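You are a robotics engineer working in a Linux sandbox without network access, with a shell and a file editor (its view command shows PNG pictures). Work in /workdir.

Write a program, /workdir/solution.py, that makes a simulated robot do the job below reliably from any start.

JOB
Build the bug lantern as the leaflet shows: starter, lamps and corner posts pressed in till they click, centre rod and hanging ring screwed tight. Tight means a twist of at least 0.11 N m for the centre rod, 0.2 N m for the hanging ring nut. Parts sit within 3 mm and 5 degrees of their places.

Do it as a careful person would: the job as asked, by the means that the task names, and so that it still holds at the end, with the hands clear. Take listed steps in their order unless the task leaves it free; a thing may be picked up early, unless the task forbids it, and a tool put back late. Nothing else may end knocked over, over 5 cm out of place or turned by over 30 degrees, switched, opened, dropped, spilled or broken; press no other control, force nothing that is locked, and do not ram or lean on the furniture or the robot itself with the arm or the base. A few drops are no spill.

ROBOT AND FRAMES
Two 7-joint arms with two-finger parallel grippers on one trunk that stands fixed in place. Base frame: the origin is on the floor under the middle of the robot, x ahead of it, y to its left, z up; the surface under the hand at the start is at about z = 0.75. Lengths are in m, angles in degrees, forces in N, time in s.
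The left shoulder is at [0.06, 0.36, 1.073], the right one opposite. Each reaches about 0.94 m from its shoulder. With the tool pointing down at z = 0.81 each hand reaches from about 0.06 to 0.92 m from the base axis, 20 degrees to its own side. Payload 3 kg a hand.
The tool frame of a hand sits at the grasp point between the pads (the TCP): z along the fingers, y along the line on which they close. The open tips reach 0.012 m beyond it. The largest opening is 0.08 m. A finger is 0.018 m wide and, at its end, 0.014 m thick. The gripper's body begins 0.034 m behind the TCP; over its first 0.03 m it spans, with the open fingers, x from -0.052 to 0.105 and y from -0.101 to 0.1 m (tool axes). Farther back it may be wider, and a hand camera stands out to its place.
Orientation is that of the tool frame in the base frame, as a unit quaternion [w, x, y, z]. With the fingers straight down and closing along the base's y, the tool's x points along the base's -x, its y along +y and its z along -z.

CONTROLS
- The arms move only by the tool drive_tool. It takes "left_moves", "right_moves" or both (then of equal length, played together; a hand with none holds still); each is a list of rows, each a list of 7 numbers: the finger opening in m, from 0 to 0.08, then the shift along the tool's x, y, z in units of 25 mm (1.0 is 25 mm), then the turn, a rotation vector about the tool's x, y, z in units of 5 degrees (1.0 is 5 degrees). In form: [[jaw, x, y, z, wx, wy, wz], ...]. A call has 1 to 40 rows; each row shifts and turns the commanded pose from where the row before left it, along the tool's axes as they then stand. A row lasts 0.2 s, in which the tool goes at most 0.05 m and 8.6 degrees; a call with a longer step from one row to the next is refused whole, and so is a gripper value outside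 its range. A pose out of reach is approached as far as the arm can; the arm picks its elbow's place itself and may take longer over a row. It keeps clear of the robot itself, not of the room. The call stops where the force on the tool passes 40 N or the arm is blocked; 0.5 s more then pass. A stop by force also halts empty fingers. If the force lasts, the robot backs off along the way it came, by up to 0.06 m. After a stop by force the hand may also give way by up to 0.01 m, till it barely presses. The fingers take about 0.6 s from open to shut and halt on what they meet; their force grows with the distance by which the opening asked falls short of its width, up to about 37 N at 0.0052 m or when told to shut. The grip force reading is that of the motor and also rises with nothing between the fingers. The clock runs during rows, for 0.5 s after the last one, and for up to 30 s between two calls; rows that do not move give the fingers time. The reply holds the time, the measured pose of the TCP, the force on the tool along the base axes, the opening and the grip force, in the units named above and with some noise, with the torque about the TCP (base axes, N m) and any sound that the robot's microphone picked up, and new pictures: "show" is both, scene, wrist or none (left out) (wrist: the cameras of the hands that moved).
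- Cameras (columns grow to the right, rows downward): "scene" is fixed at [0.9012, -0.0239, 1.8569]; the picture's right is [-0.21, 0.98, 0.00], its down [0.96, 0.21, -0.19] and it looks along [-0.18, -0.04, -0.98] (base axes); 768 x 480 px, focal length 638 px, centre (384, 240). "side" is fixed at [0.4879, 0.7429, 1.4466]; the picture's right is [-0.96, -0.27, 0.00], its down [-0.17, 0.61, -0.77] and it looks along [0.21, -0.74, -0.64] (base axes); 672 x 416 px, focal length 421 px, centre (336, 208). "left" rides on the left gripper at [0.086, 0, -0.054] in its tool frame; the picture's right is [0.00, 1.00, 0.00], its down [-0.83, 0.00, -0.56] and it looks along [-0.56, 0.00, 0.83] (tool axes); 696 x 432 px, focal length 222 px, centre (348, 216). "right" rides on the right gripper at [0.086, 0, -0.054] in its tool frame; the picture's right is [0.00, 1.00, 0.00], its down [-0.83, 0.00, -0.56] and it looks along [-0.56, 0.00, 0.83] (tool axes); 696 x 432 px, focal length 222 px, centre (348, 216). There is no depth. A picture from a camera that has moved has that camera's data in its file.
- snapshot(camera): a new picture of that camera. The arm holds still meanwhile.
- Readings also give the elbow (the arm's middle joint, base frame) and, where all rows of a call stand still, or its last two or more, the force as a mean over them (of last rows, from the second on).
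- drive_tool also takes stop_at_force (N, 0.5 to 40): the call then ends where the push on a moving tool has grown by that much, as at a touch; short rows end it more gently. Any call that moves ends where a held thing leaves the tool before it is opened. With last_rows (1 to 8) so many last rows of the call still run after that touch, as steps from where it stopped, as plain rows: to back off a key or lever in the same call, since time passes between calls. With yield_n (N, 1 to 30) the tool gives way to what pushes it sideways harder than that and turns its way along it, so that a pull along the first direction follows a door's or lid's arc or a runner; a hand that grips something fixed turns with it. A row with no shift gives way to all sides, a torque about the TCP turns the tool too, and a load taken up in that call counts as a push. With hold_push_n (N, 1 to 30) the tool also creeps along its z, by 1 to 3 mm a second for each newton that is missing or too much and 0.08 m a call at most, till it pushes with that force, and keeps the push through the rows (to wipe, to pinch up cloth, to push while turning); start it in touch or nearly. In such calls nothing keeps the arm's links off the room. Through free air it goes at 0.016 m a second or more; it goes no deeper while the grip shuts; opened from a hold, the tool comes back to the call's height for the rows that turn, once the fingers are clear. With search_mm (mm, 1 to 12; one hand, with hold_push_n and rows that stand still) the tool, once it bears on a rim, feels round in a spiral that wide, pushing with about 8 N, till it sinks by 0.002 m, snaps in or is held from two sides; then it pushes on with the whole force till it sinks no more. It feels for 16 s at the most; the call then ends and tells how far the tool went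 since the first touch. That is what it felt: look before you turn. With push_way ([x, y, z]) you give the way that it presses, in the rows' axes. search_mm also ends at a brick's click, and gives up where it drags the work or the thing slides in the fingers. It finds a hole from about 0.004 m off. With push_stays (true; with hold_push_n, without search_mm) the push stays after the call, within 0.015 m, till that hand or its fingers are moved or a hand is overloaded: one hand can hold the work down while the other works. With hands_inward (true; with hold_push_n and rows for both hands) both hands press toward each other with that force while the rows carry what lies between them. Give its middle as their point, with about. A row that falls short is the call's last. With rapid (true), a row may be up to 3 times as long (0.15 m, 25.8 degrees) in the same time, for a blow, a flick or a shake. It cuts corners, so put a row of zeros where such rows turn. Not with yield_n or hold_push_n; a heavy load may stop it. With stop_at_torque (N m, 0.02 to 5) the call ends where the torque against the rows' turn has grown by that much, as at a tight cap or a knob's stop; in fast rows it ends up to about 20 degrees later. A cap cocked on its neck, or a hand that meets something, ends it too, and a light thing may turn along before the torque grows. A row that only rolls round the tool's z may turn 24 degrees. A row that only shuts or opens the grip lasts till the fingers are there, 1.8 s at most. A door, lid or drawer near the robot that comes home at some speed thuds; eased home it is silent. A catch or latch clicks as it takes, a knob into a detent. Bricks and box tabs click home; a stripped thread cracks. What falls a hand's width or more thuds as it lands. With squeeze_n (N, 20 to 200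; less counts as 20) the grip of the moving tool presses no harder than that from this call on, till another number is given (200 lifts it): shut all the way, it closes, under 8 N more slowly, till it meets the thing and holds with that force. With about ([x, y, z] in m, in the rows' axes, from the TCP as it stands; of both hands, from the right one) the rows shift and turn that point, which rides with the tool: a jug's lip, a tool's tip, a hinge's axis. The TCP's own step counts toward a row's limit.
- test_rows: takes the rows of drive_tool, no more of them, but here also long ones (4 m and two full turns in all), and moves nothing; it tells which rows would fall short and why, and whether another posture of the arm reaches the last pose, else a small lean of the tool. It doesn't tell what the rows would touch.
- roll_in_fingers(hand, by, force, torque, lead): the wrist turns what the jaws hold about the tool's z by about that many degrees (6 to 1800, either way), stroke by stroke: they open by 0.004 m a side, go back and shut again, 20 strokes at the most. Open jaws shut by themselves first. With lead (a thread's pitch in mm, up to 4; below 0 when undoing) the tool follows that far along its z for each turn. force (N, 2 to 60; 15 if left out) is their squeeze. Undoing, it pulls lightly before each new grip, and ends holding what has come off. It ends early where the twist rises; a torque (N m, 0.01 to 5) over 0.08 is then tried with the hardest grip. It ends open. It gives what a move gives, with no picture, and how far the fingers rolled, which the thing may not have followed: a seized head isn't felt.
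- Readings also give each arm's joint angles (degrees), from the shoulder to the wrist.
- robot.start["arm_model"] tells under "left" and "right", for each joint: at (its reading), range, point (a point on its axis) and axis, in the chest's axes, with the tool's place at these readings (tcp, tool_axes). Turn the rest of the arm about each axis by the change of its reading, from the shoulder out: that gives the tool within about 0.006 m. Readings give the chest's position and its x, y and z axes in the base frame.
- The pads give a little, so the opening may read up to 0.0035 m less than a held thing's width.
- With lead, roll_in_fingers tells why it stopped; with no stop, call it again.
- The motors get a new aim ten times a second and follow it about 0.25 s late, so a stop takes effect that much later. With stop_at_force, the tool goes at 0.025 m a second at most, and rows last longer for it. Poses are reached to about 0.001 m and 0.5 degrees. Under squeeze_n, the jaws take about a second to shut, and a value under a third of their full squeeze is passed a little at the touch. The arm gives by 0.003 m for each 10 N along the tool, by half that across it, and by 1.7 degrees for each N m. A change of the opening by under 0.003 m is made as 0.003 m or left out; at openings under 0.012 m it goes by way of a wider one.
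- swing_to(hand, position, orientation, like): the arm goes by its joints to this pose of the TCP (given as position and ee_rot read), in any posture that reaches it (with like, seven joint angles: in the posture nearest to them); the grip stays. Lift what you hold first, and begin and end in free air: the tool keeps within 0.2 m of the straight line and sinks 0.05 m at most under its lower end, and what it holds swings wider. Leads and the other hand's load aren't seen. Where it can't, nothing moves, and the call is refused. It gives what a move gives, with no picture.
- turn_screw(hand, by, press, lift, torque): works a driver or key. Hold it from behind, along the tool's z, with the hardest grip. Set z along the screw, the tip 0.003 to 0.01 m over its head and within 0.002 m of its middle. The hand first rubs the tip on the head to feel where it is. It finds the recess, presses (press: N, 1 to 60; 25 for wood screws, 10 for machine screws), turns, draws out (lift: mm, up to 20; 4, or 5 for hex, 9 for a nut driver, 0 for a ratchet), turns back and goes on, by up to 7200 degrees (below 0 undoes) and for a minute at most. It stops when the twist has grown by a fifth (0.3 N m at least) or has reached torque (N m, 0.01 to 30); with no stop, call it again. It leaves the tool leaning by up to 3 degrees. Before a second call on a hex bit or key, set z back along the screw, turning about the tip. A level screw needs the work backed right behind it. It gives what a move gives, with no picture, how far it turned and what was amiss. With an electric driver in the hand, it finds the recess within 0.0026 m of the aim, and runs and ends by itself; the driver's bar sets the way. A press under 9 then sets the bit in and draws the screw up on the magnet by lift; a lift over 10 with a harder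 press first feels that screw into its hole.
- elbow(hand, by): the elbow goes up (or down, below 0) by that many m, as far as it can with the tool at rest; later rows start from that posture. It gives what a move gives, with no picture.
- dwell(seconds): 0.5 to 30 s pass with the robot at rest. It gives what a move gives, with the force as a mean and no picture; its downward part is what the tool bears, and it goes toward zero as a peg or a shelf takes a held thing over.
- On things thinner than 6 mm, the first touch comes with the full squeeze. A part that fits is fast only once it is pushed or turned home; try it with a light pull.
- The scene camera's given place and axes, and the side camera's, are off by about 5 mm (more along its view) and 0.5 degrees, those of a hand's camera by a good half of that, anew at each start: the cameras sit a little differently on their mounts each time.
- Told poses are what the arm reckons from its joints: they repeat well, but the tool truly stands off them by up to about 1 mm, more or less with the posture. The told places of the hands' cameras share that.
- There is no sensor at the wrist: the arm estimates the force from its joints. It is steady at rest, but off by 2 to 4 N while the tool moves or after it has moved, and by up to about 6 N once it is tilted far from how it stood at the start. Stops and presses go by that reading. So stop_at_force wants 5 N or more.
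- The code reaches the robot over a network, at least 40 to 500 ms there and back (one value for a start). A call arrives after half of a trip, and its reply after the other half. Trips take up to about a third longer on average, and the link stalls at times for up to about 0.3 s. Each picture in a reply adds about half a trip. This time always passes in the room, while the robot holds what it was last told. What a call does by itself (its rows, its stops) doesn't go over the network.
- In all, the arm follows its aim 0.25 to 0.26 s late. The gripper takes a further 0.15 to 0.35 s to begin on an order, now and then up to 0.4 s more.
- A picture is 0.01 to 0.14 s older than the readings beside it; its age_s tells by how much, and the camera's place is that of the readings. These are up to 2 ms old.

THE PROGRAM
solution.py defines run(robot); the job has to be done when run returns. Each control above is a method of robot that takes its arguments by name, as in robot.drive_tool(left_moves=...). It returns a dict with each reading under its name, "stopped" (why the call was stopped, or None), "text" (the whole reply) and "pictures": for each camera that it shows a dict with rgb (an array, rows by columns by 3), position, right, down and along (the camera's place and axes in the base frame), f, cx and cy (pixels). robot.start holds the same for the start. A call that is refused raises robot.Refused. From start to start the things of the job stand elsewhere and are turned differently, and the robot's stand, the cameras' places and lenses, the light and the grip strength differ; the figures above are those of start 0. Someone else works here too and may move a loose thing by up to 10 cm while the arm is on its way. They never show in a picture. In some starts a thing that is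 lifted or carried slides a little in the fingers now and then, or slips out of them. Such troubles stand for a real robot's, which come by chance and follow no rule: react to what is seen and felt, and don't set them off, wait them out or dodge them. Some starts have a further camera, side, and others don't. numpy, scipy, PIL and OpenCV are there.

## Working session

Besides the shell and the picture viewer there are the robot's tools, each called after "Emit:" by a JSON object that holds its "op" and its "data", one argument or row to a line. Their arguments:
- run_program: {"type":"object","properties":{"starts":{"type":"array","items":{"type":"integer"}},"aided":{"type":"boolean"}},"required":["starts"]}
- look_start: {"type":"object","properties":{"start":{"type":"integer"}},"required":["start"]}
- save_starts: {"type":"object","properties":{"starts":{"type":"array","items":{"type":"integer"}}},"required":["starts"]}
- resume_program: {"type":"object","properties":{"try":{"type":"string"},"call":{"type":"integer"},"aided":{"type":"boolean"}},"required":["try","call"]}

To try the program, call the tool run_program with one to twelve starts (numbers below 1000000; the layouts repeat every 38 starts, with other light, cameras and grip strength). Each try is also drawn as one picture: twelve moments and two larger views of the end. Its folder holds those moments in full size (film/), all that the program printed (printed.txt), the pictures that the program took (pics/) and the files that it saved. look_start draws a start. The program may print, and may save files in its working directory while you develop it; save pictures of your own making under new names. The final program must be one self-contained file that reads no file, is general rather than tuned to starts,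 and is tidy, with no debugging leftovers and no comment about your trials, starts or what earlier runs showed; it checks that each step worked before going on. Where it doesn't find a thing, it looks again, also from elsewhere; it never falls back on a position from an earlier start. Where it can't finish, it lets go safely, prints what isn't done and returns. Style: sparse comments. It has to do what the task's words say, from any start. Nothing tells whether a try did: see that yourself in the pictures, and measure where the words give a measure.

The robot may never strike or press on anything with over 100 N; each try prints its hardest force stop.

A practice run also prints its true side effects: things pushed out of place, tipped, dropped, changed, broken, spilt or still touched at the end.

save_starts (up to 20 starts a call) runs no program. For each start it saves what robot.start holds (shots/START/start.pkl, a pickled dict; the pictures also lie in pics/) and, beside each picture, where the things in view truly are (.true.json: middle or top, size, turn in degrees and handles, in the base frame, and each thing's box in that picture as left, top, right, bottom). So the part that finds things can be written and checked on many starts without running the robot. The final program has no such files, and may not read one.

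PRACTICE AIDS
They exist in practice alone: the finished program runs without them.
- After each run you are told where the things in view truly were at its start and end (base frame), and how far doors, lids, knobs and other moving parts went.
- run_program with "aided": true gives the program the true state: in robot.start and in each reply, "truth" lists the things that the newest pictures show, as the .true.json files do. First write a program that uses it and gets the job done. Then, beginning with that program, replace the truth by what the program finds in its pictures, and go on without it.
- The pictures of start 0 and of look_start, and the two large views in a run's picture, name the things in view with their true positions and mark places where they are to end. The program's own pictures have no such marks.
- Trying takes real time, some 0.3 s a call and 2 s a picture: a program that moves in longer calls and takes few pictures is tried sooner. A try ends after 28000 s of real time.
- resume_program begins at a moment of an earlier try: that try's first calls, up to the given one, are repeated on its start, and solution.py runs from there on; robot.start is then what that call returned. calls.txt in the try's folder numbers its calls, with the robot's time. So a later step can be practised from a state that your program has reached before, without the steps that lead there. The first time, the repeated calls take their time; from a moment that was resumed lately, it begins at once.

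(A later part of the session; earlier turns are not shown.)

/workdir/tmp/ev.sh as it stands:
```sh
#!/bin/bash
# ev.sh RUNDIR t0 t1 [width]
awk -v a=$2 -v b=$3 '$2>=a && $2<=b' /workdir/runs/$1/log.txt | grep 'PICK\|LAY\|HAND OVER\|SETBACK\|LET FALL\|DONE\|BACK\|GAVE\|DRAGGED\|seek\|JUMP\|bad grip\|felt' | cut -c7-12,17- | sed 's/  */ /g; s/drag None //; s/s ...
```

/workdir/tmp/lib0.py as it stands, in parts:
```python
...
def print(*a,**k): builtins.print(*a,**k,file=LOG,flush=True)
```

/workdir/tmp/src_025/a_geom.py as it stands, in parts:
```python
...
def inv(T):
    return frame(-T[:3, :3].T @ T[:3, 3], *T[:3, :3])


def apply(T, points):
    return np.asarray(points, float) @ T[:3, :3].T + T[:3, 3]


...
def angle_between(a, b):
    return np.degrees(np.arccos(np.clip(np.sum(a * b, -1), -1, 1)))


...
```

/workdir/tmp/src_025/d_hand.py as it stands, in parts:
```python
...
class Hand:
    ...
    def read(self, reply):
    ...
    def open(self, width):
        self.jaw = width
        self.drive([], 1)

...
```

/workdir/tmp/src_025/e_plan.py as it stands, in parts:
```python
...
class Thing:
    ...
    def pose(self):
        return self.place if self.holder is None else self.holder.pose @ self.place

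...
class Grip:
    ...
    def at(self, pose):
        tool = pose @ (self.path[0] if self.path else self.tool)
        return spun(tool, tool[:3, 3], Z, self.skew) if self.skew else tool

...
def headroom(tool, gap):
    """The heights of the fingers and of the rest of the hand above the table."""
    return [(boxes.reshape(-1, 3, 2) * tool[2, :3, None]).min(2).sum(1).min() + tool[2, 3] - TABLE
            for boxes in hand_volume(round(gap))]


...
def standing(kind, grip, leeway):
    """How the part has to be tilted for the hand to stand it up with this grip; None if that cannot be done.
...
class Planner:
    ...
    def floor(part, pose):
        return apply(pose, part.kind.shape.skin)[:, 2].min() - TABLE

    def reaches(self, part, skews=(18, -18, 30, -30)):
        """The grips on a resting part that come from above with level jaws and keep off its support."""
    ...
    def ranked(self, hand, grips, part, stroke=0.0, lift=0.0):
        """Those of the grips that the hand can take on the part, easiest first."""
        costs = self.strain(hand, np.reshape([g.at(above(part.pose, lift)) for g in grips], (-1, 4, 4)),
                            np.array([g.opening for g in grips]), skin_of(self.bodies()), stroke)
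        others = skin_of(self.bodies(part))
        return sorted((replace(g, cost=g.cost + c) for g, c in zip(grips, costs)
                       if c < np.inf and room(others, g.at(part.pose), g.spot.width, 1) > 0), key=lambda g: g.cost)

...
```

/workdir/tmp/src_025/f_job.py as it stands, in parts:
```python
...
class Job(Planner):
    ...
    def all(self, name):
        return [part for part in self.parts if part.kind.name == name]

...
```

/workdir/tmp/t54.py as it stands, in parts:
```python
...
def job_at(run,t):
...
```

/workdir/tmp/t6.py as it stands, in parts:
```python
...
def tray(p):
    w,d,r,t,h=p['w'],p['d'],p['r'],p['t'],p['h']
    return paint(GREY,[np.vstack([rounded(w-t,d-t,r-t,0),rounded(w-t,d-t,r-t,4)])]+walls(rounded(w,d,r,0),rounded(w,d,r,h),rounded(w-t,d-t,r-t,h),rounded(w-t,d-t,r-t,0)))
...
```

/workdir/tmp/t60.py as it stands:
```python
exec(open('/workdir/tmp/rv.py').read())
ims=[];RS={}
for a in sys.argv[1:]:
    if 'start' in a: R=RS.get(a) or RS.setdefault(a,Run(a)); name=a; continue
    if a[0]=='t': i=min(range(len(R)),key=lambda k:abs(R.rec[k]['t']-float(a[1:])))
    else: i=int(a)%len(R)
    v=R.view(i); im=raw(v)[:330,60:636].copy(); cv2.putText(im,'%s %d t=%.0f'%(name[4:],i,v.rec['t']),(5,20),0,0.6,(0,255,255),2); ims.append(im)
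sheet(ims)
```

```bash
cd /workdir/tmp; cat > t124.py <<'EOF'
exec(open('t54.py').read().split("if __name__")[0])
np.set_printoptions(precision=1)
run='025_start1018'
for t in (1240,1345,1380,1575):
    R,i,J=job_at(run,t)
    p=J.all('hanging ring')[0]; p.holder=None
    print(t,p.pose[:3,3],100*p.pose[:3,2],100*p.pose[:3,0],'floor',J.floor(p,p.pose),'tray',apply(inv(J.tray.pose),p.pose[:3,3]))
    h=J.hands[1]
    for g in J.reaches(p):
        st=standing(p.kind,g,2)
        T=g.at(p.pose)
        ang=angle_between(g.tool[:3,2],-Z)
        if ang<125 and g.spot.z==11 and g.cost<.1: print('   ',g.spot.z,'grip angle %.0f lean %.0f'%(ang,angle_between(T[:3,2],-Z)),g.tool[:3,3],'head',np.round(headroom(T,g.opening),1),'stand',st is not None,standing(p.kind,g,7) is not None,[round(x.cost,1) for x in J.ranked(h,[g],p)])
EOF
OMP_NUM_THREADS=1 python3 t124.py; python3 t60.py 025_start1018 t1345 t1380 t1575 t1240; grep -h "PICK hanging ring.*w24" ../runs/025_*/log.txt ../runs/015_*/log.txt ../runs/013*/log.txt | grep -v "along \[ *-\?0\. *-\?0\. -100" | sed 's/.*at \[//; s/skew.*cost/cost/' | cut -c1-100 | sort -k8 | awk 'NR%2' | head -40
```

```text
1240 [ 667.9 -214.1  768.5] [ 12.9 -97.9 -15.6] [ 32.   19.  -92.8] floor 4.0 tray [-43.3 -33.7  17.1]
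    11 grip angle 45 lean 54 [-2.9  1.1 10.5] head [6.2 0.1] stand True True []
    11 grip angle 60 lean 39 [-3.3  1.2 10.4] head [ 6.2 18.4] stand False False [np.float64(5.8)]
    11 grip angle 75 lean 24 [-2.9  1.  10.5] head [ 6.2 35.9] stand False False [np.float64(4.3)]
    11 grip angle 90 lean 9 [-1.5  0.6 10.7] head [ 6.2 46.6] stand False False [np.float64(4.9)]
    11 grip angle 105 lean 6 [-1.2  0.4 10.8] head [ 6.2 47.6] stand False False [np.float64(6.2)]
    11 grip angle 120 lean 21 [-2.7  1.  10.5] head [ 6.2 19.2] stand False False [np.float64(8.5)]
    11 grip angle 53 lean 46 [-3.2  1.2 10.5] head [6.2 9.9] stand False False [np.float64(5.7)]
    11 grip angle 120 lean 21 [-2.7  1.  10.5] head [ 6.2 39.2] stand False False [np.float64(6.4)]
    11 grip angle 105 lean 6 [-1.2  0.4 10.8] head [ 6.2 47.6] stand False False [np.float64(5.2)]
    11 grip angle 90 lean 9 [-1.5  0.6 10.7] head [ 6.2 43.8] stand False False [np.float64(5.0)]
    11 grip angle 75 lean 24 [-2.9  1.  10.5] head [ 6.2 12.9] stand False False [np.float64(6.4)]
    11 grip angle 60 lean 39 [-3.3  1.2 10.4] head [  6.2 -18.4] stand True True []
    11 grip angle 45 lean 54 [-2.9  1.1 10.5] head [  6.2 -48. ] stand True True []
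    11 grip angle 53 lean 46 [-3.2  1.2 10.5] head [  6.2 -32.6] stand True True []
1345 [ 686.3 -173.7  771. ] [ 89.8  31.  -31.2] [-32.7  -0.3 -94.5] floor 4.438356678934042 tray [-21.8   5.2  19.7]
    11 grip angle 45 lean 63 [-1.9  0.2 10.4] head [  6.6 -10.5] stand True True []
    11 grip angle 60 lean 48 [-2.9  0.3 10. ] head [6.6 7.7] stand False False []
    11 grip angle 75 lean 33 [-3.   0.3 10. ] head [ 6.6 25.8] stand False False [np.float64(5.6)]
    11 grip angle 90 lean 18 [-2.2  0.2 10.3] head [ 6.6 42.6] stand False False [np.float64(4.6)]
    11 grip angle 105 lean 3 [-0.5  0.1 10.8] head [ 6.6 48.8] stand False False [np.float64(3.5)]
    11 grip angle 120 lean 12 [-1.6  0.2 10.5] head [ 6.6 38.6] stand False False [np.float64(4.0)]
    11 grip angle 53 lean 55 [-2.6  0.3 10.2] head [ 6.6 -0.9] stand False False []
    11 grip angle 120 lean 12 [-1.6  0.2 10.5] head [ 6.6 46.1] stand False False [np.float64(4.4)]
    11 grip angle 105 lean 3 [-0.5  0.1 10.8] head [ 6.6 48.8] stand False False [np.float64(3.9)]
    11 grip angle 90 lean 18 [-2.2  0.2 10.3] head [ 6.6 25.5] stand False False [np.float64(5.0)]
    11 grip angle 75 lean 33 [-3.   0.3 10. ] head [ 6.6 -5.9] stand False False []
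    11 grip angle 60 lean 48 [-2.9  0.3 10. ] head [  6.6 -36.5] stand True True []
    11 grip angle 45 lean 63 [-1.9  0.2 10.4] head [  6.6 -64.1] stand True True []
    11 grip angle 53 lean 55 [-2.6  0.3 10.2] head [  6.6 -49.8] stand True True []
1380 [650.1 -95.8 769.7] [ 88.6 -39.6 -24.2] [-22.1   9.9 -97. ] floor 4.0 tray [-51.9  85.6  18.5]
    11 grip angle 45 lean 59 [-2.4  0.  10.4] head [ 6.2 -5.9] stand True True []
    11 grip angle 60 lean 44 [-3.2  0.  10.2] head [ 6.2 12.4] stand False False [np.float64(5.6)]
    11 grip angle 75 lean 29 [-3.   0.  10.3] head [ 6.2 30.3] stand False False [np.float64(5.9)]
    11 grip angle 90 lean 14 [-1.9  0.  10.5] head [ 6.2 44.8] stand False False [np.float64(4.8)]
    11 grip angle 105 lean 1 [-0.3  0.  10.9] head [ 6.2 49. ] stand False False [np.float64(4.3)]
    11 grip angle 120 lean 16 [-2.1  0.  10.5] head [ 6.2 29.6] stand False False []
    11 grip angle 53 lean 51 [-2.9  0.  10.3] head [6.2 3.8] stand False False []
    11 grip angle 120 lean 16 [-2.1  0.  10.5] head [ 6.2 44. ] stand False False []
    11 grip angle 105 lean 1 [-0.3  0.  10.9] head [ 6.2 49. ] stand False False [np.float64(4.6)]
    11 grip angle 90 lean 14 [-1.9  0.  10.5] head [ 6.2 33.7] stand False False [np.float64(5.0)]
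    11 grip angle 75 lean 29 [-3.   0.  10.3] head [6.2 2.4] stand False False []
    11 grip angle 60 lean 44 [-3.2  0.  10.2] head [  6.2 -28.6] stand True True []
    11 grip angle 45 lean 59 [-2.4  0.  10.4] head [  6.2 -57.2] stand True True []
    11 grip angle 53 lean 51 [-2.9  0.  10.3] head [  6.2 -42.3] stand True True []
1575 [ 741.7 -154.4  769.7] [-96.9   5.3 -24.2] [ 24.2  -1.3 -97. ] floor 4.0 tray [34.9 20.1 18.3]
    11 grip angle 45 lean 59 [-2.4  0.  10.4] head [ 6.2 -5.9] stand True True []
    11 grip angle 60 lean 44 [-3.2  0.  10.2] head [ 6.2 12.4] stand False False [np.float64(7.5)]
    11 grip angle 75 lean 29 [-3.   0.  10.3] head [ 6.2 30.3] stand False False [np.float64(4.8)]
    11 grip angle 90 lean 14 [-1.9  0.  10.5] head [ 6.2 44.8] stand False False [np.float64(5.9)]
    11 grip angle 105 lean 1 [-0.3  0.  10.9] head [ 6.2 49. ] stand False False [np.float64(5.1)]
    11 grip angle 120 lean 16 [-2.1  0.  10.5] head [ 6.2 29.6] stand False False [np.float64(5.8)]
    11 grip angle 53 lean 51 [-2.9  0.  10.3] head [6.2 3.8] stand False False []
    11 grip angle 120 lean 16 [-2.1  0.  10.5] head [ 6.2 44. ] stand False False [np.float64(5.5)]
    11 grip angle 105 lean 1 [-0.3  0.  10.9] head [ 6.2 49. ] stand False False [np.float64(4.8)]
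    11 grip angle 90 lean 14 [-1.9  0.  10.5] head [ 6.2 33.7] stand False False [np.float64(5.6)]
    11 grip angle 75 lean 29 [-3.   0.  10.3] head [6.2 2.4] stand False False []
    11 grip angle 60 lean 44 [-3.2  0.  10.2] head [  6.2 -28.6] stand True True []
    11 grip angle 45 lean 59 [-2.4  0.  10.4] head [  6.2 -57.2] stand True True []
    11 grip angle 53 lean 51 [-2.9  0.  10.3] head [  6.2 -42.3] stand True True []
-8.2 -0.1 11. ] along [ 71.   1. -71.] x [-71.  -1. -71.] cost 29.3 lean 45 [ 47.  43. -39. 123. -73
-1.1 -0.  11. ] along [100.   3.  -0.] x [  -0.   -0. -100.] cost 53.1 lean 1 [ 1. 58. -0. 75. -0. 4
-8.3 -1.2 11. ] along [ 70.  10. -71.] x [-70. -10. -71.] cost 33.1 lean 45 [ 35.  40. -18. 114. -43
-8.2 -1.2 11. ] along [ 86.  13. -50.] x [49.  7. 87.] cost 30.6 lean 30 [ -2.  47.  27. 112.  27.  
-4.3 -0.9 11. ] along [ 69.  14. -71.] x [-69. -14. -71.] cost 28.7 lean 45 [ 31.  60. -16.  77. -31
-3.6  1.4  9.9] along [ 90. -34.  26.] x [ 24.  -9. -97.] cost 53.1 lean 1 [ 14.  39.  -1. 110.  -1.
-4.2  0.5  9.7] along [ 96. -12.  26.] x [ 26.  -3. -97.] cost 53.3 lean 2 [ 11.  39.   1. 109.   1.
-3.6  1.3  9.9] along [ 91. -33.  26.] x [-24.   9.  97.] cost 53.1 lean 1 [ 11.  40.   1. 109.   1.
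-4.   0.4  9.9] along [ 96. -11.  26.] x [-26.   3.  97.] cost 52.9 lean 1 [13. 46. -0. 96. -1. 37. 
-8.3  1.1 11. ] along [ 70. -10. -71.] x [-70.  10. -71.] cost 29.2 lean 45 [ 18.  57.  -8.  77. -18
-5.8 -4.3 10.8] along [ 78.  57. -26.] x [-21. -15. -97.] cost 58.3 lean 17 [  24.   60.   -8.   73.
-6.9  4.8 11. ] along [ 58. -40. -71.] x [-58.  40. -71.] cost 29.2 lean 45 [-17.  47.  25. 106.  48
-2.9  2.3 11.1] along [ 68. -54. -50.] x [ 39. -31.  87.] cost 29.4 lean 28 [ 18.  38.  -8. 132.  -5
-7.2  1.8 11.4] along [ 84. -21. -50.] x [ 48. -12.  87.] cost 28.8 lean 27 [  -6.   43.   17.  108.
-7.9 -1.7 11.1] along [ 85.  18. -50.] x [49. 10. 87.] cost 30.3 lean 29 [ -5.  50.  20. 104.  19.  
-8.1 -1.8 10.9] along [ 69.  15. -71.] x [-69. -15. -71.] cost 29.4 lean 46 [ 26.  42. -18. 111. -42
-7.7  0.7 11.5] along [ 70.  -7. -71.] x [-70.   7. -71.] cost 29.8 lean 42 [ 34.  53. -14.  87. -29
-4.1 -0.5 11.1] along [ 70.   8. -71.] x [-70.  -8. -71.] cost 28.4 lean 44 [-12.  58.  16.  80.  32
-8.1  0.1 10.9] along [ 71.  -1. -71.] x [-71.   1. -71.] cost 29.6 lean 46 [ 32.  42. -25. 115. -53
-8.2  0.2 11.1] along [ 71.  -2. -71.] x [-71.   2. -71.] cost 29.8 lean 45 [-29.  53.  45. 111.  70
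-4.  -0.  10.9] along [ 71.   0. -71.] x [-71.  -0. -71.] cost 28.2 lean 47 [-18.  47.  24. 106.  47
-7.9 -0.1 11.2] along [ 71.   1. -71.] x [-71.  -1. -71.] cost 31.7 lean 43 [   0.   64.    6.   83.
-4.1 -1.5 10. ] along [91. 33. 26.] x [-24.  -9.  97.] cost 53.2 lean 2 [ 10.  40.  -0. 108.  -0.  3
-5.2 -0.6 10.9] along [99. 12. -0.] x [  -0.   -0. -100.] cost 52.9 lean 1 [ 12.  40.  -0. 107.  -0.
-4.1 -0.8  9.8] along [95. 19. 26.] x [ 25.   5. -97.] cost 52.9 lean 1 [ 14.  40.   0. 108.   1.  3
-3.7 -1.2  9.9] along [92. 31. 26.] x [ 25.   8. -97.] cost 52.9 lean 1 [ 23.  42.   0. 104.   0.  3
-4.2 -0.1  9.7] along [97.  1. 26.] x [ 26.   0. -97.] cost 53.2 lean 2 [ 22.  44.   1. 100.   2.  3
-4.1 -0.8  9.8] along [95. 18. 26.] x [-25.  -5.  97.] cost 53.0 lean 1 [ 21.  41.   1. 107.   1.  3
-4.2 -0.8  9.7] along [95. 18. 26.] x [-25.  -5.  97.] cost 53.4 lean 2 [ 18.  43.   1. 103.   2.  3
-4.1 -0.4  9.8] along [96.  9. 26.] x [-26.  -3.  97.] cost 53.0 lean 1 [16. 50. -0. 89. -0. 40.  4.
```

View /workdir/tmp/a.jpg

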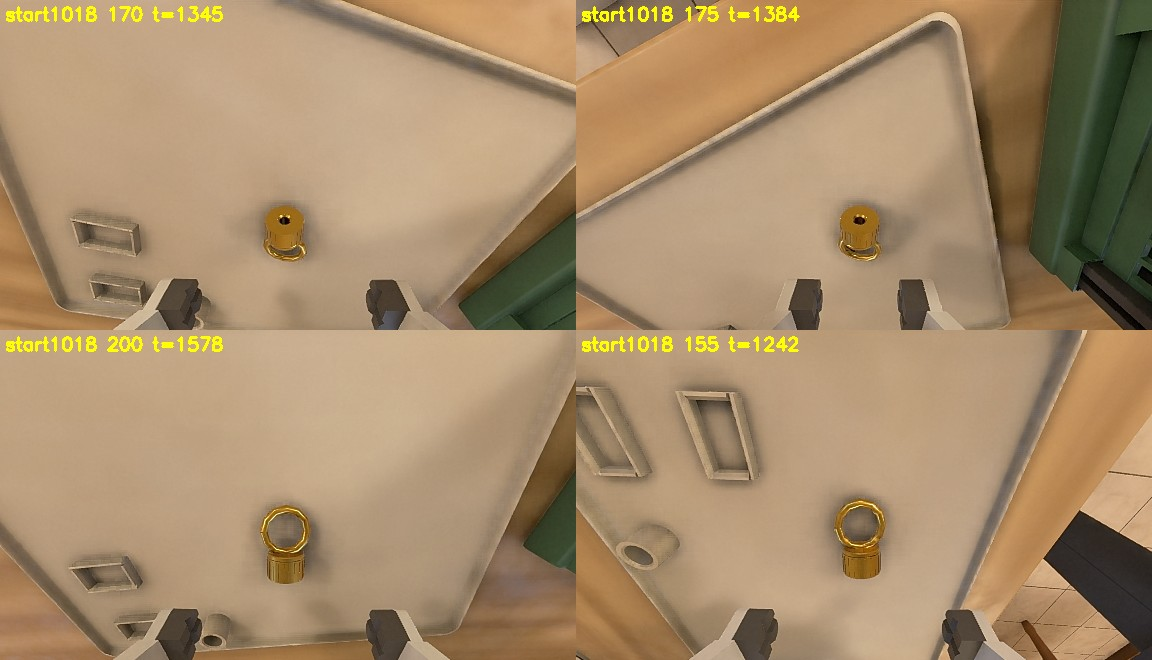

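```bash
cd /workdir; for r in 1012 1019 1020; do echo == $r; grep -n -B9 -A8 "passed its limit" runs/025_start$r/log.txt | head -19 | cut -c1-230 | sed 's/^[0-9]*[-:]//; s/  */ /g; s/{.right_mean.*//; s/{.left_mean.*//'; done; for r in 1013 1014; do echo == $r;  grep -A9 "PICK base" runs/025_start$r/log.txt | cut -c1-200 | sed 's/  */ /g; s/{.right_mean.*//; s/{.left_mean.*//'; done
```

```text
== 1012
 174 29 29 PICK base left spot(28,46.5,w67) at [28. 0. 46.5] along [ 0. 0. -100.] x [-100. 0. 0.] skew 0 drag None cost 1.2 lean 0 [ 28. 50. 0. 85. 0. 45. -57.]
 219 62 29 #15 l drive 25 [688.2 25.2 849.1] q [ 19 45 11 86 -10 50 -52] F [0.4, -0.9, -0.3] T [0.08, -0.06, 0.2] gap 80.1/0 
 220 62 30 view 6 left
 221 62 30 refit base 0.88 [688.2 54. 749.5] z[ 0 0 100] yaw -85.4 
 222 62 30 #17 test every row is in reach
 223 64 30 #18 l drive 1 [688.1 25.2 849.2] q [ 19 45 11 86 -10 50 -52] F [0.4, -1.1, -0.3] T [0.1, -0.05, 0.2] gap 80.1/0 
 225 65 30 #19 l drive 1 [690.9 26.4 840.9] q [ 19 46 11 86 -10 50 -52] F [0.4, -0.3, -0.3] T [0.1, -0.08, 0.21] gap 80.1/0 
 228 67 30 #20 l drive 1 {'stop_at_force': 8} [690.6 25.9 795.7] q [ 20 51 10 84 -11 46 -51] F [0.6, 0.4, 1.0] T [0.0, -0.05, -0.08] gap 80.1/0 
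 232 69 30 #21 l drive 1 [690.1 25.6 795.8] q [ 20 50 10 85 -11 46 -51] F [-2.5, -0.4, 1.7] T [-0.1, -1.19, 0.3] gap 67.8/42 
 236 71 30 #22 l drive 5 [689.9 24.1 795.9] q [ 19 50 11 85 -12 46 -53] F [-5.2, 1.8, 4.1] T [-0.24, -0.89, 0.4] gap 67.8/42 stopped in row 3 (left hand): the force on the tool passed its limit at 40 N (the read
 241 73 30 #23 l drive 1 [689.5 24.1 796. ] q [ 19 50 11 85 -12 46 -53] F [-0.2, 0.0, 0.8] T [0.03, -0.12, 0.04] gap 72.9/0 
 244 75 30 #24 l drive 4 [690.2 24. 855.5] q [ 18 44 12 86 -11 51 -53] F [0.7, -0.8, -0.3] T [0.18, -0.16, -0.06] gap 72.9/0 
 244 75 30 SETBACK: the left hand stopped in row 3 (left hand): the force on the tool passed its limit at 40 N (the readings are from after the stop); the commanded pose is now the measured one
 245 76 30 #25 l drive 2 [690.2 24. 855.3] q [ 18 44 12 86 -11 51 -53] F [0.8, -0.8, 0.0] T [0.17, -0.13, -0.07] gap 72.9/0 
 247 77 30 #26 r drive 2 [ 502.5 -473.2 1037.7] q [ -5 -14 -9 139 -2 55 -13] F [-0.9, 1.3, -1.0] T [-0.2, -0.09, -0.03] gap 80.1/0 
 247 77 30 PICK base left spot(28,46.5,w67) at [28. 0. 46.5] along [ -0. 0. -100.] x [-100. 0. -0.] skew 0 drag None cost 1.1 lean 0 [ 28. 50. -0. 85. 0. 45. -60.]
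 251 80 30 #27 l drive 5 [690. 24.7 852.5] q [ 18 45 12 86 -11 50 -53] F [-0.3, -1.2, 0.1] T [0.23, -0.21, 0.09] gap 79.8/0 
 252 80 30 view 7 left
 252 80 31 refit base 0.87 [688. 52.1 749.8] z[ 0 0 100] yaw -87.4 
== 1019
 196 28 32 PICK base left spot(-28,46.5,w67) at [-28. 0. 46.5] along [ -0. -0. -100.] x [100. -0. 0.] skew 0 drag None cost 1.2 lean 0 [ 27. 55. -0. 76. -0. 50. -54.]
 242 64 33 #15 l drive 25 [725.2 30.8 852.6] q [ 18 50 12 76 -12 55 -48] F [0.3, 0.1, 0.6] T [-0.2, 0.08, -0.19] gap 80.0/0 
 244 64 33 view 6 left
 244 64 33 refit base 0.98 [716.4 57.1 750.6] z[ 0 0 100] yaw 99.6 
 244 64 33 #17 test every row is in reach
 246 66 33 #18 l drive 1 [725.1 30.8 852.8] q [ 18 50 12 76 -12 55 -48] F [0.4, 0.4, 0.6] T [-0.22, 0.08, -0.18] gap 80.0/0 
 247 67 33 #19 l drive 1 [720.5 29.3 842.3] q [ 18 50 12 77 -11 54 -48] F [1.5, 0.8, -0.5] T [-0.31, 0.27, -0.05] gap 80.0/0 
 251 69 33 #20 l drive 2 {'stop_at_force': 8} [721.5 29.2 796.9] q [ 18 55 11 75 -12 51 -48] F [0.5, -0.1, 0.3] T [-0.18, -0.06, 0.01] gap 80.0/0 
 255 71 33 #21 l drive 1 [721.3 29.1 797.1] q [ 18 55 11 76 -12 50 -48] F [0.9, -1.6, 0.4] T [0.05, 0.42, 0.15] gap 67.8/38 
 258 72 33 #22 l drive 8 [720.8 26.3 796.9] q [ 18 56 12 75 -13 50 -51] F [1.1, -1.1, -0.2] T [-0.37, -0.42, -0.03] gap 67.8/38 stopped in row 3 (left hand): the force on the tool passed its limit at 40 N (the r
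 261 74 33 #23 l drive 1 [721.1 27.3 796.8] q [ 18 56 12 75 -13 51 -52] F [-0.1, -0.4, 0.4] T [-0.21, 0.13, 0.03] gap 73.0/0 
 263 75 33 #24 l drive 4 [721. 27.5 857.4] q [ 17 50 13 76 -12 56 -52] F [0.4, 0.7, 0.1] T [-0.25, 0.03, -0.14] gap 73.0/0 
 263 75 33 SETBACK: the left hand stopped in row 3 (left hand): the force on the tool passed its limit at 40 N (the readings are from after the stop); the commanded pose is now the measured one
 265 77 33 #25 l drive 2 [721. 27.5 857.2] q [ 17 50 13 76 -12 56 -52] F [0.4, 0.9, 0.1] T [-0.26, 0.01, -0.14] gap 73.0/0 
 266 78 33 #26 r drive 2 [ 497.6 -470.7 1037.8] q [ -4 -14 -10 139 -3 55 -12] F [1.3, -0.7, 0.0] T [0.08, 0.06, -0.09] gap 80.0/0 
 267 78 33 PICK base left spot(-28,46.5,w67) at [-28. -0. 46.5] along [ -0. -0. -100.] x [100. -0. 0.] skew 0 drag None cost 1.1 lean 0 [ 27. 55. -0. 76. -0. 50. -58.]
 269 80 33 #27 l drive 5 [721. 26. 851.1] q [ 17 50 13 77 -12 55 -52] F [-1.0, -0.3, 0.3] T [-0.18, -0.12, 0.02] gap 80.0/0 
 270 80 33 view 7 left
 270 80 33 refit base 0.98 [717.2 55.5 750.5] z[ 0 0 100] yaw 95.7 
== 1020
 222 28 51 PICK base right spot(-28,46.5,w67) at [-28. -0. 46.5] along [ 0. -0. -100.] x [100. 0. -0.] skew 0 drag None cost 1.2 lean 0 [ 34. 64. 0. 59. -0. 58. -49.]
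 270 64 51 #15 r drive 27 [705.2 71.5 853. ] q [ 27 58 12 61 -11 62 -45] F [0.9, -0.7, -0.1] T [0.08, 0.01, -0.06] gap 80.1/0 
 271 64 51 view 6 right
 271 64 52 refit base 0.97 [700.9 41.6 749.5] z[ 0 0 100] yaw -97.2 
 272 64 52 #17 test every row is in reach
 273 66 52 #18 r drive 1 [705.1 71.6 853.2] q [ 27 58 12 61 -11 62 -45] F [0.9, -0.6, 0.0] T [0.09, 0.0, -0.05] gap 80.1/0 
 275 67 52 #19 r drive 1 [704.4 70. 841.7] q [ 27 59 11 61 -11 61 -44] F [0.8, -0.6, 1.4] T [0.08, 0.0, -0.05] gap 80.1/0 
 278 70 52 #20 r drive 2 {'stop_at_force': 8} [704.9 69.6 795.4] q [ 27 64 11 60 -12 58 -44] F [1.2, -0.9, 0.9] T [-0.01, 0.14, 0.06] gap 80.1/0 
 283 71 52 #21 r drive 1 [704.3 69.4 794.8] q [ 27 64 11 60 -12 57 -44] F [2.2, 1.1, 0.8] T [-0.03, 0.73, 0.09] gap 67.9/44 
 287 73 52 #22 r drive 6 [668.7 71.4 792.4] q [ 26 57 13 73 -13 52 -48] F [-4.4, 2.0, 1.4] T [-0.66, -0.42, -0.49] gap 67.9/44 stopped in row 6 (right hand): the force on the tool passed its limit at 40 N (the r
 293 75 52 #23 r drive 1 [668.9 71.1 792.5] q [ 26 57 12 73 -13 51 -48] F [1.1, -0.1, 0.3] T [0.04, 0.06, 0.1] gap 72.8/0 
 296 77 52 #24 r drive 4 [669.9 70.9 853.3] q [ 26 51 14 74 -13 56 -49] F [0.2, 0.1, 0.0] T [-0.03, 0.19, 0.01] gap 72.8/0 
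 296 77 52 SETBACK: the right hand stopped in row 6 (right hand): the force on the tool passed its limit at 40 N (the readings are from after the stop); the commanded pose is now the measured one
 297 78 52 #25 l drive 2 [ 500.4 521.6 1039.9] q [-10 -11 -10 136 -2 55 -19] F [-1.1, -1.7, -0.1] T [0.19, -0.28, -0.03] gap 80.1/0 
 299 79 52 #26 r drive 2 [669.9 70.9 853.1] q [ 26 51 14 74 -13 56 -49] F [0.1, 0.1, 0.2] T [-0.03, 0.2, -0.02] gap 72.8/0 
 306 85 52 #27 r drive 24 [ 499.9 -477.7 1038.8] q [ -6 -14 -8 138 -2 55 -13] F [1.3, -0.2, 0.7] T [0.12, 0.13, -0.04] gap 72.8/0 {'stops so far': '1, the hardest at 40 N'}
 314 90 52 #28 l drive 22 [668.6 43.7 940.5] q [20 32 9 93 -6 55 31] F [-0.5, -1.1, 0.3] T [0.09, -0.09, 0.09] gap 80.1/0 
 316 90 52 view 7 left
 323 95 52 #30 l drive 20 [668.4 42.5 869.1] q [ 9 40 22 94 -18 50 -52] F [-1.1, -1.0, 0.7] T [0.27, -0.13, 0.01] gap 80.1/0 
== 1013
 177 26 32 PICK base left spot(28,46.5,w67) at [28. 0. 46.5] along [ -0. 0. -100.] x [-100. 0. -0.] skew 0 drag None cost 1.2 lean 0 [ 24. 49. -0. 86. 0. 45. -68.]
 226 61 32 #15 l drive 24 [711.7 72.3 851.1] q [ 16 44 10 86 -10 50 -63] F [-2.4, -1.8, -0.6] T [0.24, -0.2, 0.09] gap 79.9/0 
 227 61 32 view 6 left
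 227 61 33 refit base 0.96 [711.7 100.4 750. ] z[ 0 0 100] yaw -91.7 
 227 61 33 #17 test every row is in reach
 229 62 33 #18 l drive 1 [711.6 72.3 851.3] q [ 16 44 10 86 -10 50 -63] F [-2.5, -1.7, -0.5] T [0.22, -0.2, 0.1] gap 79.9/0 
 230 63 33 #19 l drive 1 [710.7 72.5 841.5] q [ 16 45 10 87 -10 49 -63] F [-2.0, -1.1, -1.2] T [0.22, -0.16, -0.12] gap 79.9/0 
 233 65 33 #20 l drive 2 {'stop_at_force': 8} [711.2 72.1 796.7] q [ 16 50 10 85 -10 46 -62] F [0.4, -1.4, -0.4] T [0.16, 0.11, -0.04] gap 79.9/0 
 237 67 33 #21 l drive 1 [710.7 71.6 796.2] q [ 16 50 10 86 -10 45 -62] F [2.5, -3.8, -0.9] T [0.19, 0.63, 0.08] gap 67.7/45 
 244 69 33 #22 l drive 7 [650.8 69.1 796.6] q [ 18 42 9 101 -9 38 -59] F [7.7, -0.2, -1.4] T [0.01, 0.26, -0.18] gap 67.7/45 
== 1014
 181 30 32 PICK base left spot(28,46.5,w67) at [28. 0. 46.5] along [ -0. -0. -100.] x [100. 0. 0.] skew 0 drag None cost 1.2 lean 0 [28. 53. 0. 79. 0. 48. 26.]
 228 65 32 #15 l drive 25 [702.9 11.4 851.9] q [23 48 7 80 -6 53 29] F [0.6, 0.8, -0.9] T [-0.08, 0.07, -0.06] gap 79.9/0 
 229 65 32 view 6 left
 229 65 32 refit base 1.00 [732.6 10.3 749.6] z[ 0 0 100] yaw 177.2 
 230 65 32 #17 test every row is in reach
 232 67 32 #18 l drive 1 [702.9 11.4 852.1] q [23 48 7 80 -6 53 29] F [0.4, 0.9, -0.8] T [-0.08, 0.06, -0.05] gap 79.9/0 
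 233 68 32 #19 l drive 1 [704.5 11.1 841.9] q [23 49 7 79 -6 52 29] F [0.8, 1.6, 0.2] T [-0.3, 0.13, -0.09] gap 79.9/0 
 237 70 32 #20 l drive 2 {'stop_at_force': 8} [704.9 11.7 795.7] q [24 54 6 78 -7 49 29] F [-0.1, 1.2, 1.9] T [-0.2, 0.03, -0.01] gap 79.9/0 
 240 72 32 #21 l drive 1 [704.9 11.8 795.9] q [24 54 6 78 -7 49 29] F [-0.4, 1.5, 1.3] T [-0.92, -0.19, -0.28] gap 67.7/38 
 248 75 32 #22 l drive 9 [626. 1.2 792.2] q [27 44 6 98 -6 39 36] F [5.2, 1.9, -1.7] T [0.05, 0.13, -0.12] gap 67.7/38 
```

```bash
cd /workdir; tmp/ev.sh 025_start1012 380 1010 190; awk '$2>=575 && $2<=594' runs/025_start1012/log.txt | cut -c1-230 | sed 's/  */ /g; s/{.right_mean.*//; s/{.left_mean.*//'; cd tmp; python3 t60.py 025_start1012 t450 t585 t640 t912
```

```text
 396 DONE starter
 396 PICK lamp right spot(0,12,w32) at [-8.1 0 11.7] along [100 0 -0] x [0 0 100] cost 55.0 lean 2 [-4 56 0 78 0 44 -8]
 418 SETBACK: the lamp lies otherwise than it seemed to
 421 PICK lamp right spot(0,12,w32) at [-10.9 0 11.6] along [87 0 -50] x [-50 0 -87] cost 66.5 lean 32 [-11 53 8 99 5 -4 -197]
 456 bad grip 0 34.5
 483 seek lamp 1.30 [807.3 -415.4 757.9] z[-100 -4 -1] yaw -6.7 
 483 SETBACK: the jaws missed the lamp
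 489 PICK lamp right spot(0,12,w32) at [-14 0 11.5] along [97 0 -26] x [26 0 97] cost 61.1 lean 17 [-6 51 2 92 2 20 -10]
 510 SETBACK: the lamp lies otherwise than it seemed to
 513 PICK lamp right spot(0,78,w8) at [-23.5 0.9 77.2] along [71 -71 2] x [-71 -71 -2] drag [-4 -17 0] cost 67.6 lean 45 [-27 56 16 82 32 64 51]
 543 DRAGGED [-4 -17 0] 
 564 seek lamp 1.32 [803.1 -430.8 758.1] z[-100 -4 -2] yaw 25.2 
 564 PICK lamp right spot(0,91,w27) at [-9.8 0 90.7] along [80 0 -60] x [-60 0 -80] cost 33.4 lean 39 [-22 49 16 119 0 -24 -199]
 592 bad grip 39.0 38.4
 619 seek lamp 1.33 [803.1 -430.8 758.1] z[-100 -4 -2] yaw 37.8 
 619 SETBACK: the jaws missed the lamp
 624 PICK lamp right spot(0,76,w27) at [-9.2 0 75.7] along [80 0 -60] x [-60 0 -80] cost 33.6 lean 39 [-22 50 16 116 2 -22 -200]
 647 bad grip 39.0 38.699999999999996
 674 seek lamp 1.31 [802.9 -430.8 758.3] z[-100 -4 -2] yaw 12.2 
 674 SETBACK: the jaws missed the lamp
 679 PICK lamp right spot(0,76,w27) at [-9.2 0 75.7] along [80 0 -60] x [-60 0 -80] skew -18 cost 38.9 lean 39 [11 50 -19 116 -6 -22 -155]
 702 bad grip 40.2 39.9
 730 seek lamp 1.32 [802.9 -430.9 758 ] z[-100 -4 -2] yaw 5.4 
 730 SETBACK: the jaws missed the lamp
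 735 PICK lamp right spot(0,76,w27) at [-13.2 0 75.5] along [80 0 -60] x [-60 0 -80] skew 18 cost 40.4 lean 39 [-40 54 28 113 -28 -13 -200]
 759 bad grip 40.2 39.9
 786 seek lamp 1.31 [802.9 -430.8 757.8] z[-100 -4 -2] yaw 31.4 
 786 SETBACK: the jaws missed the lamp
 791 PICK lamp right spot(0,76,w27) at [-9.1 0 75.7] along [71 0 -71] x [-71 0 -71] skew 18 cost 42.0 lean 47 [-43 59 29 113 -33 -22 -200]
 815 bad grip 40.2 39.9
 843 seek lamp 1.32 [803 -430.8 757.8] z[-100 -5 -2] yaw -16.3 
 843 SETBACK: the jaws missed the lamp
 848 PICK lamp right spot(0,61,w27) at [-12.6 0 60.6] along [71 0 -71] x [-71 0 -71] skew 18 cost 43.9 lean 47 [-43 60 30 110 -33 -20 -200]
 872 bad grip 40.2 39.9
 900 seek lamp 1.32 [803 -430.6 757.8] z[-100 -5 -2] yaw 1.4 
 900 SETBACK: the jaws missed the lamp
 905 PICK lamp right spot(0,76,w27) at [-9.1 0 75.7] along [71 0 -71] x [-71 0 -71] skew 30 cost 44.5 lean 47 [-49 60 49 105 73 0 45]
 918 bad grip 45.0 45.0
 945 seek lamp 1.31 [803.1 -430.7 757.9] z[-100 -4 -2] yaw 0.5 
 945 SETBACK: the jaws missed the lamp
 950 PICK lamp right spot(0,76,w27) at [-13.2 0 75.5] along [80 0 -60] x [-60 0 -80] skew 30 cost 45.4 lean 39 [-36 50 34 107 63 5 67]
 966 LAY lamp [665.4 -340.2 754 ] z[0 0 100] yaw 140.0
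 1293 578 107 #230 r drive 40 [ 755.2 -445.6 976.9] q [-36 26 30 111 -9 22 -94] F [-1.5, 2.8, 0.8] T [-0.14, -0.09, -0.17] gap 80.1/0 {'stops so far': '1, the hardest at 40 N'}
 1303 584 107 #231 r drive 26 [ 713.2 -435.1 821.8] q [ -4 41 -12 118 -44 -24 -146] F [0.3, 1.8, 0.6] T [-0.08, 0.23, -0.23] gap 80.1/0 
 1304 584 107 view 44 right
 1304 584 107 refit lamp 1.20 [ 802.3 -431. 759.6] z[-100 -4 -5] yaw -14.2 
 1305 584 107 #233 test every row is in reach
 1308 586 107 #234 r drive 1 [ 713.1 -435.2 821.8] q [ -4 41 -12 118 -44 -24 -146] F [0.1, 1.8, 0.6] T [-0.09, 0.21, -0.23] gap 38.7/0 
 1310 588 107 #235 r drive 1 [ 711.9 -434.3 811.6] q [ -4 42 -13 118 -43 -24 -146] F [0.4, 0.9, 0.9] T [0.03, 0.17, -0.1] gap 38.7/0 {'stops so far': '1, the hardest at 40 N'}
 1315 590 107 #236 r drive 2 {'stop_at_force': 8} [ 711.2 -434.6 775.8] q [ -1 48 -15 115 -40 -28 -147] F [0.1, 0.5, 0.9] T [0.17, 0.13, 0.06] gap 38.7/0 stopped in row 2 (right hand): the force on the tool changed 
 1318 592 107 #237 r drive 1 {'stop_at_force': 8} [ 711. -434.7 775.6] q [ -1 48 -15 115 -40 -28 -147] F [0.8, 2.9, 3.1] T [-0.03, 0.2, -0.25] gap 38.4/0 stopped in row 1 (right hand): the force on the tool changed
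 1318 592 107 bad grip 39.0 38.4
 1321 592 107 #238 r drive 1 [ 711. -434.7 775.6] q [ -1 48 -15 115 -40 -28 -147] F [0.9, 3.3, 3.6] T [-0.02, 0.22, -0.26] gap 38.7/0 
 1324 594 107 #239 r drive 4 [ 710.5 -435. 829.6] q [ -4 40 -12 119 -46 -23 -144] F [0.3, 2.5, 0.2] T [-0.13, 0.11, -0.16] gap 38.7/0 
```

View /workdir/tmp/a.jpg

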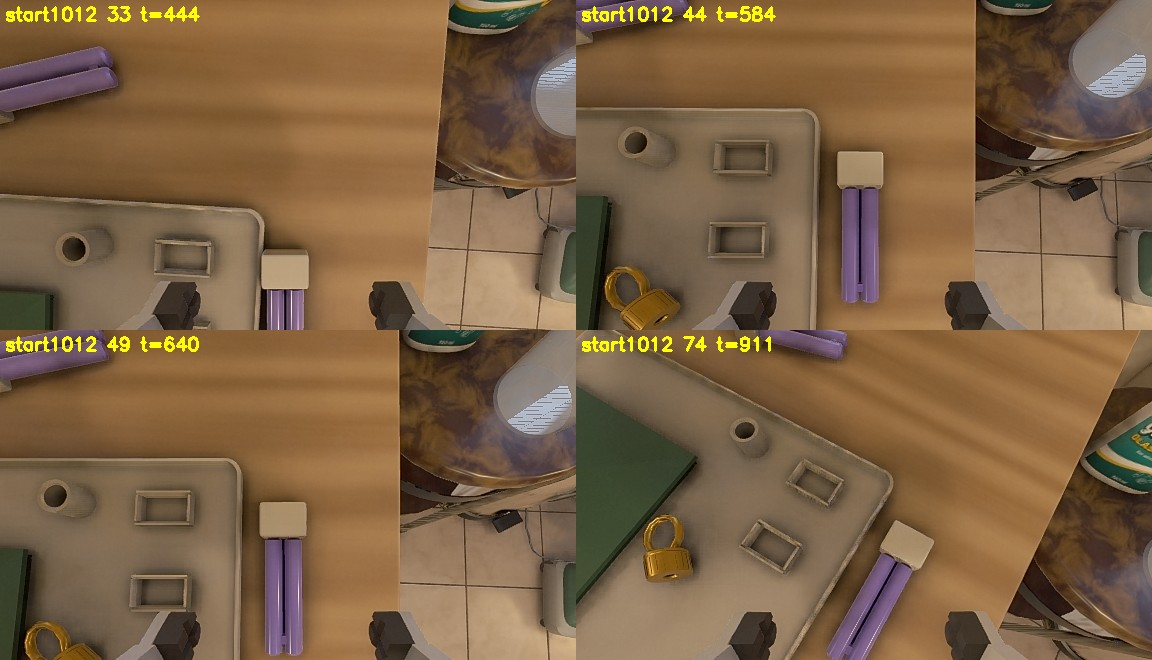

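```bash
cd /workdir; ls; wc -l src/*.py; cat tmp/build.sh; cat tmp/ed.py
```

```text
__pycache__
pics
runs
shots
solution.py
src
start0
tmp
   221 src/a_geom.py
   224 src/b_shapes.py
   460 src/c_vision.py
   183 src/d_hand.py
   541 src/e_plan.py
   668 src/f_job.py
    44 src/y_drop.py
   147 src/z_dev.py
  2488 total
#!/bin/bash
cd /workdir
if [ "$1" = final ]; then cat src/[a-f]_*.py | grep -v '# dev$' > solution.py; else cat src/[a-f]_*.py src/z_dev.py $1 > solution.py; fi
python3 -m py_compile solution.py && wc -l solution.py
s=F=None
def edit(f):
    global s,F
    if F: open(F,'w').write(s)
    F=f
    if f: s=open(f).read()
def sub(a,b):
    global s
    assert s.count(a)==1,(a,s.count(a))
    s=s.replace(a,b)
def between(a,b,t):
    global s
    i=s.index(a);j=s.index(b,i)
    s=s[:i]+t+s[j:]
```

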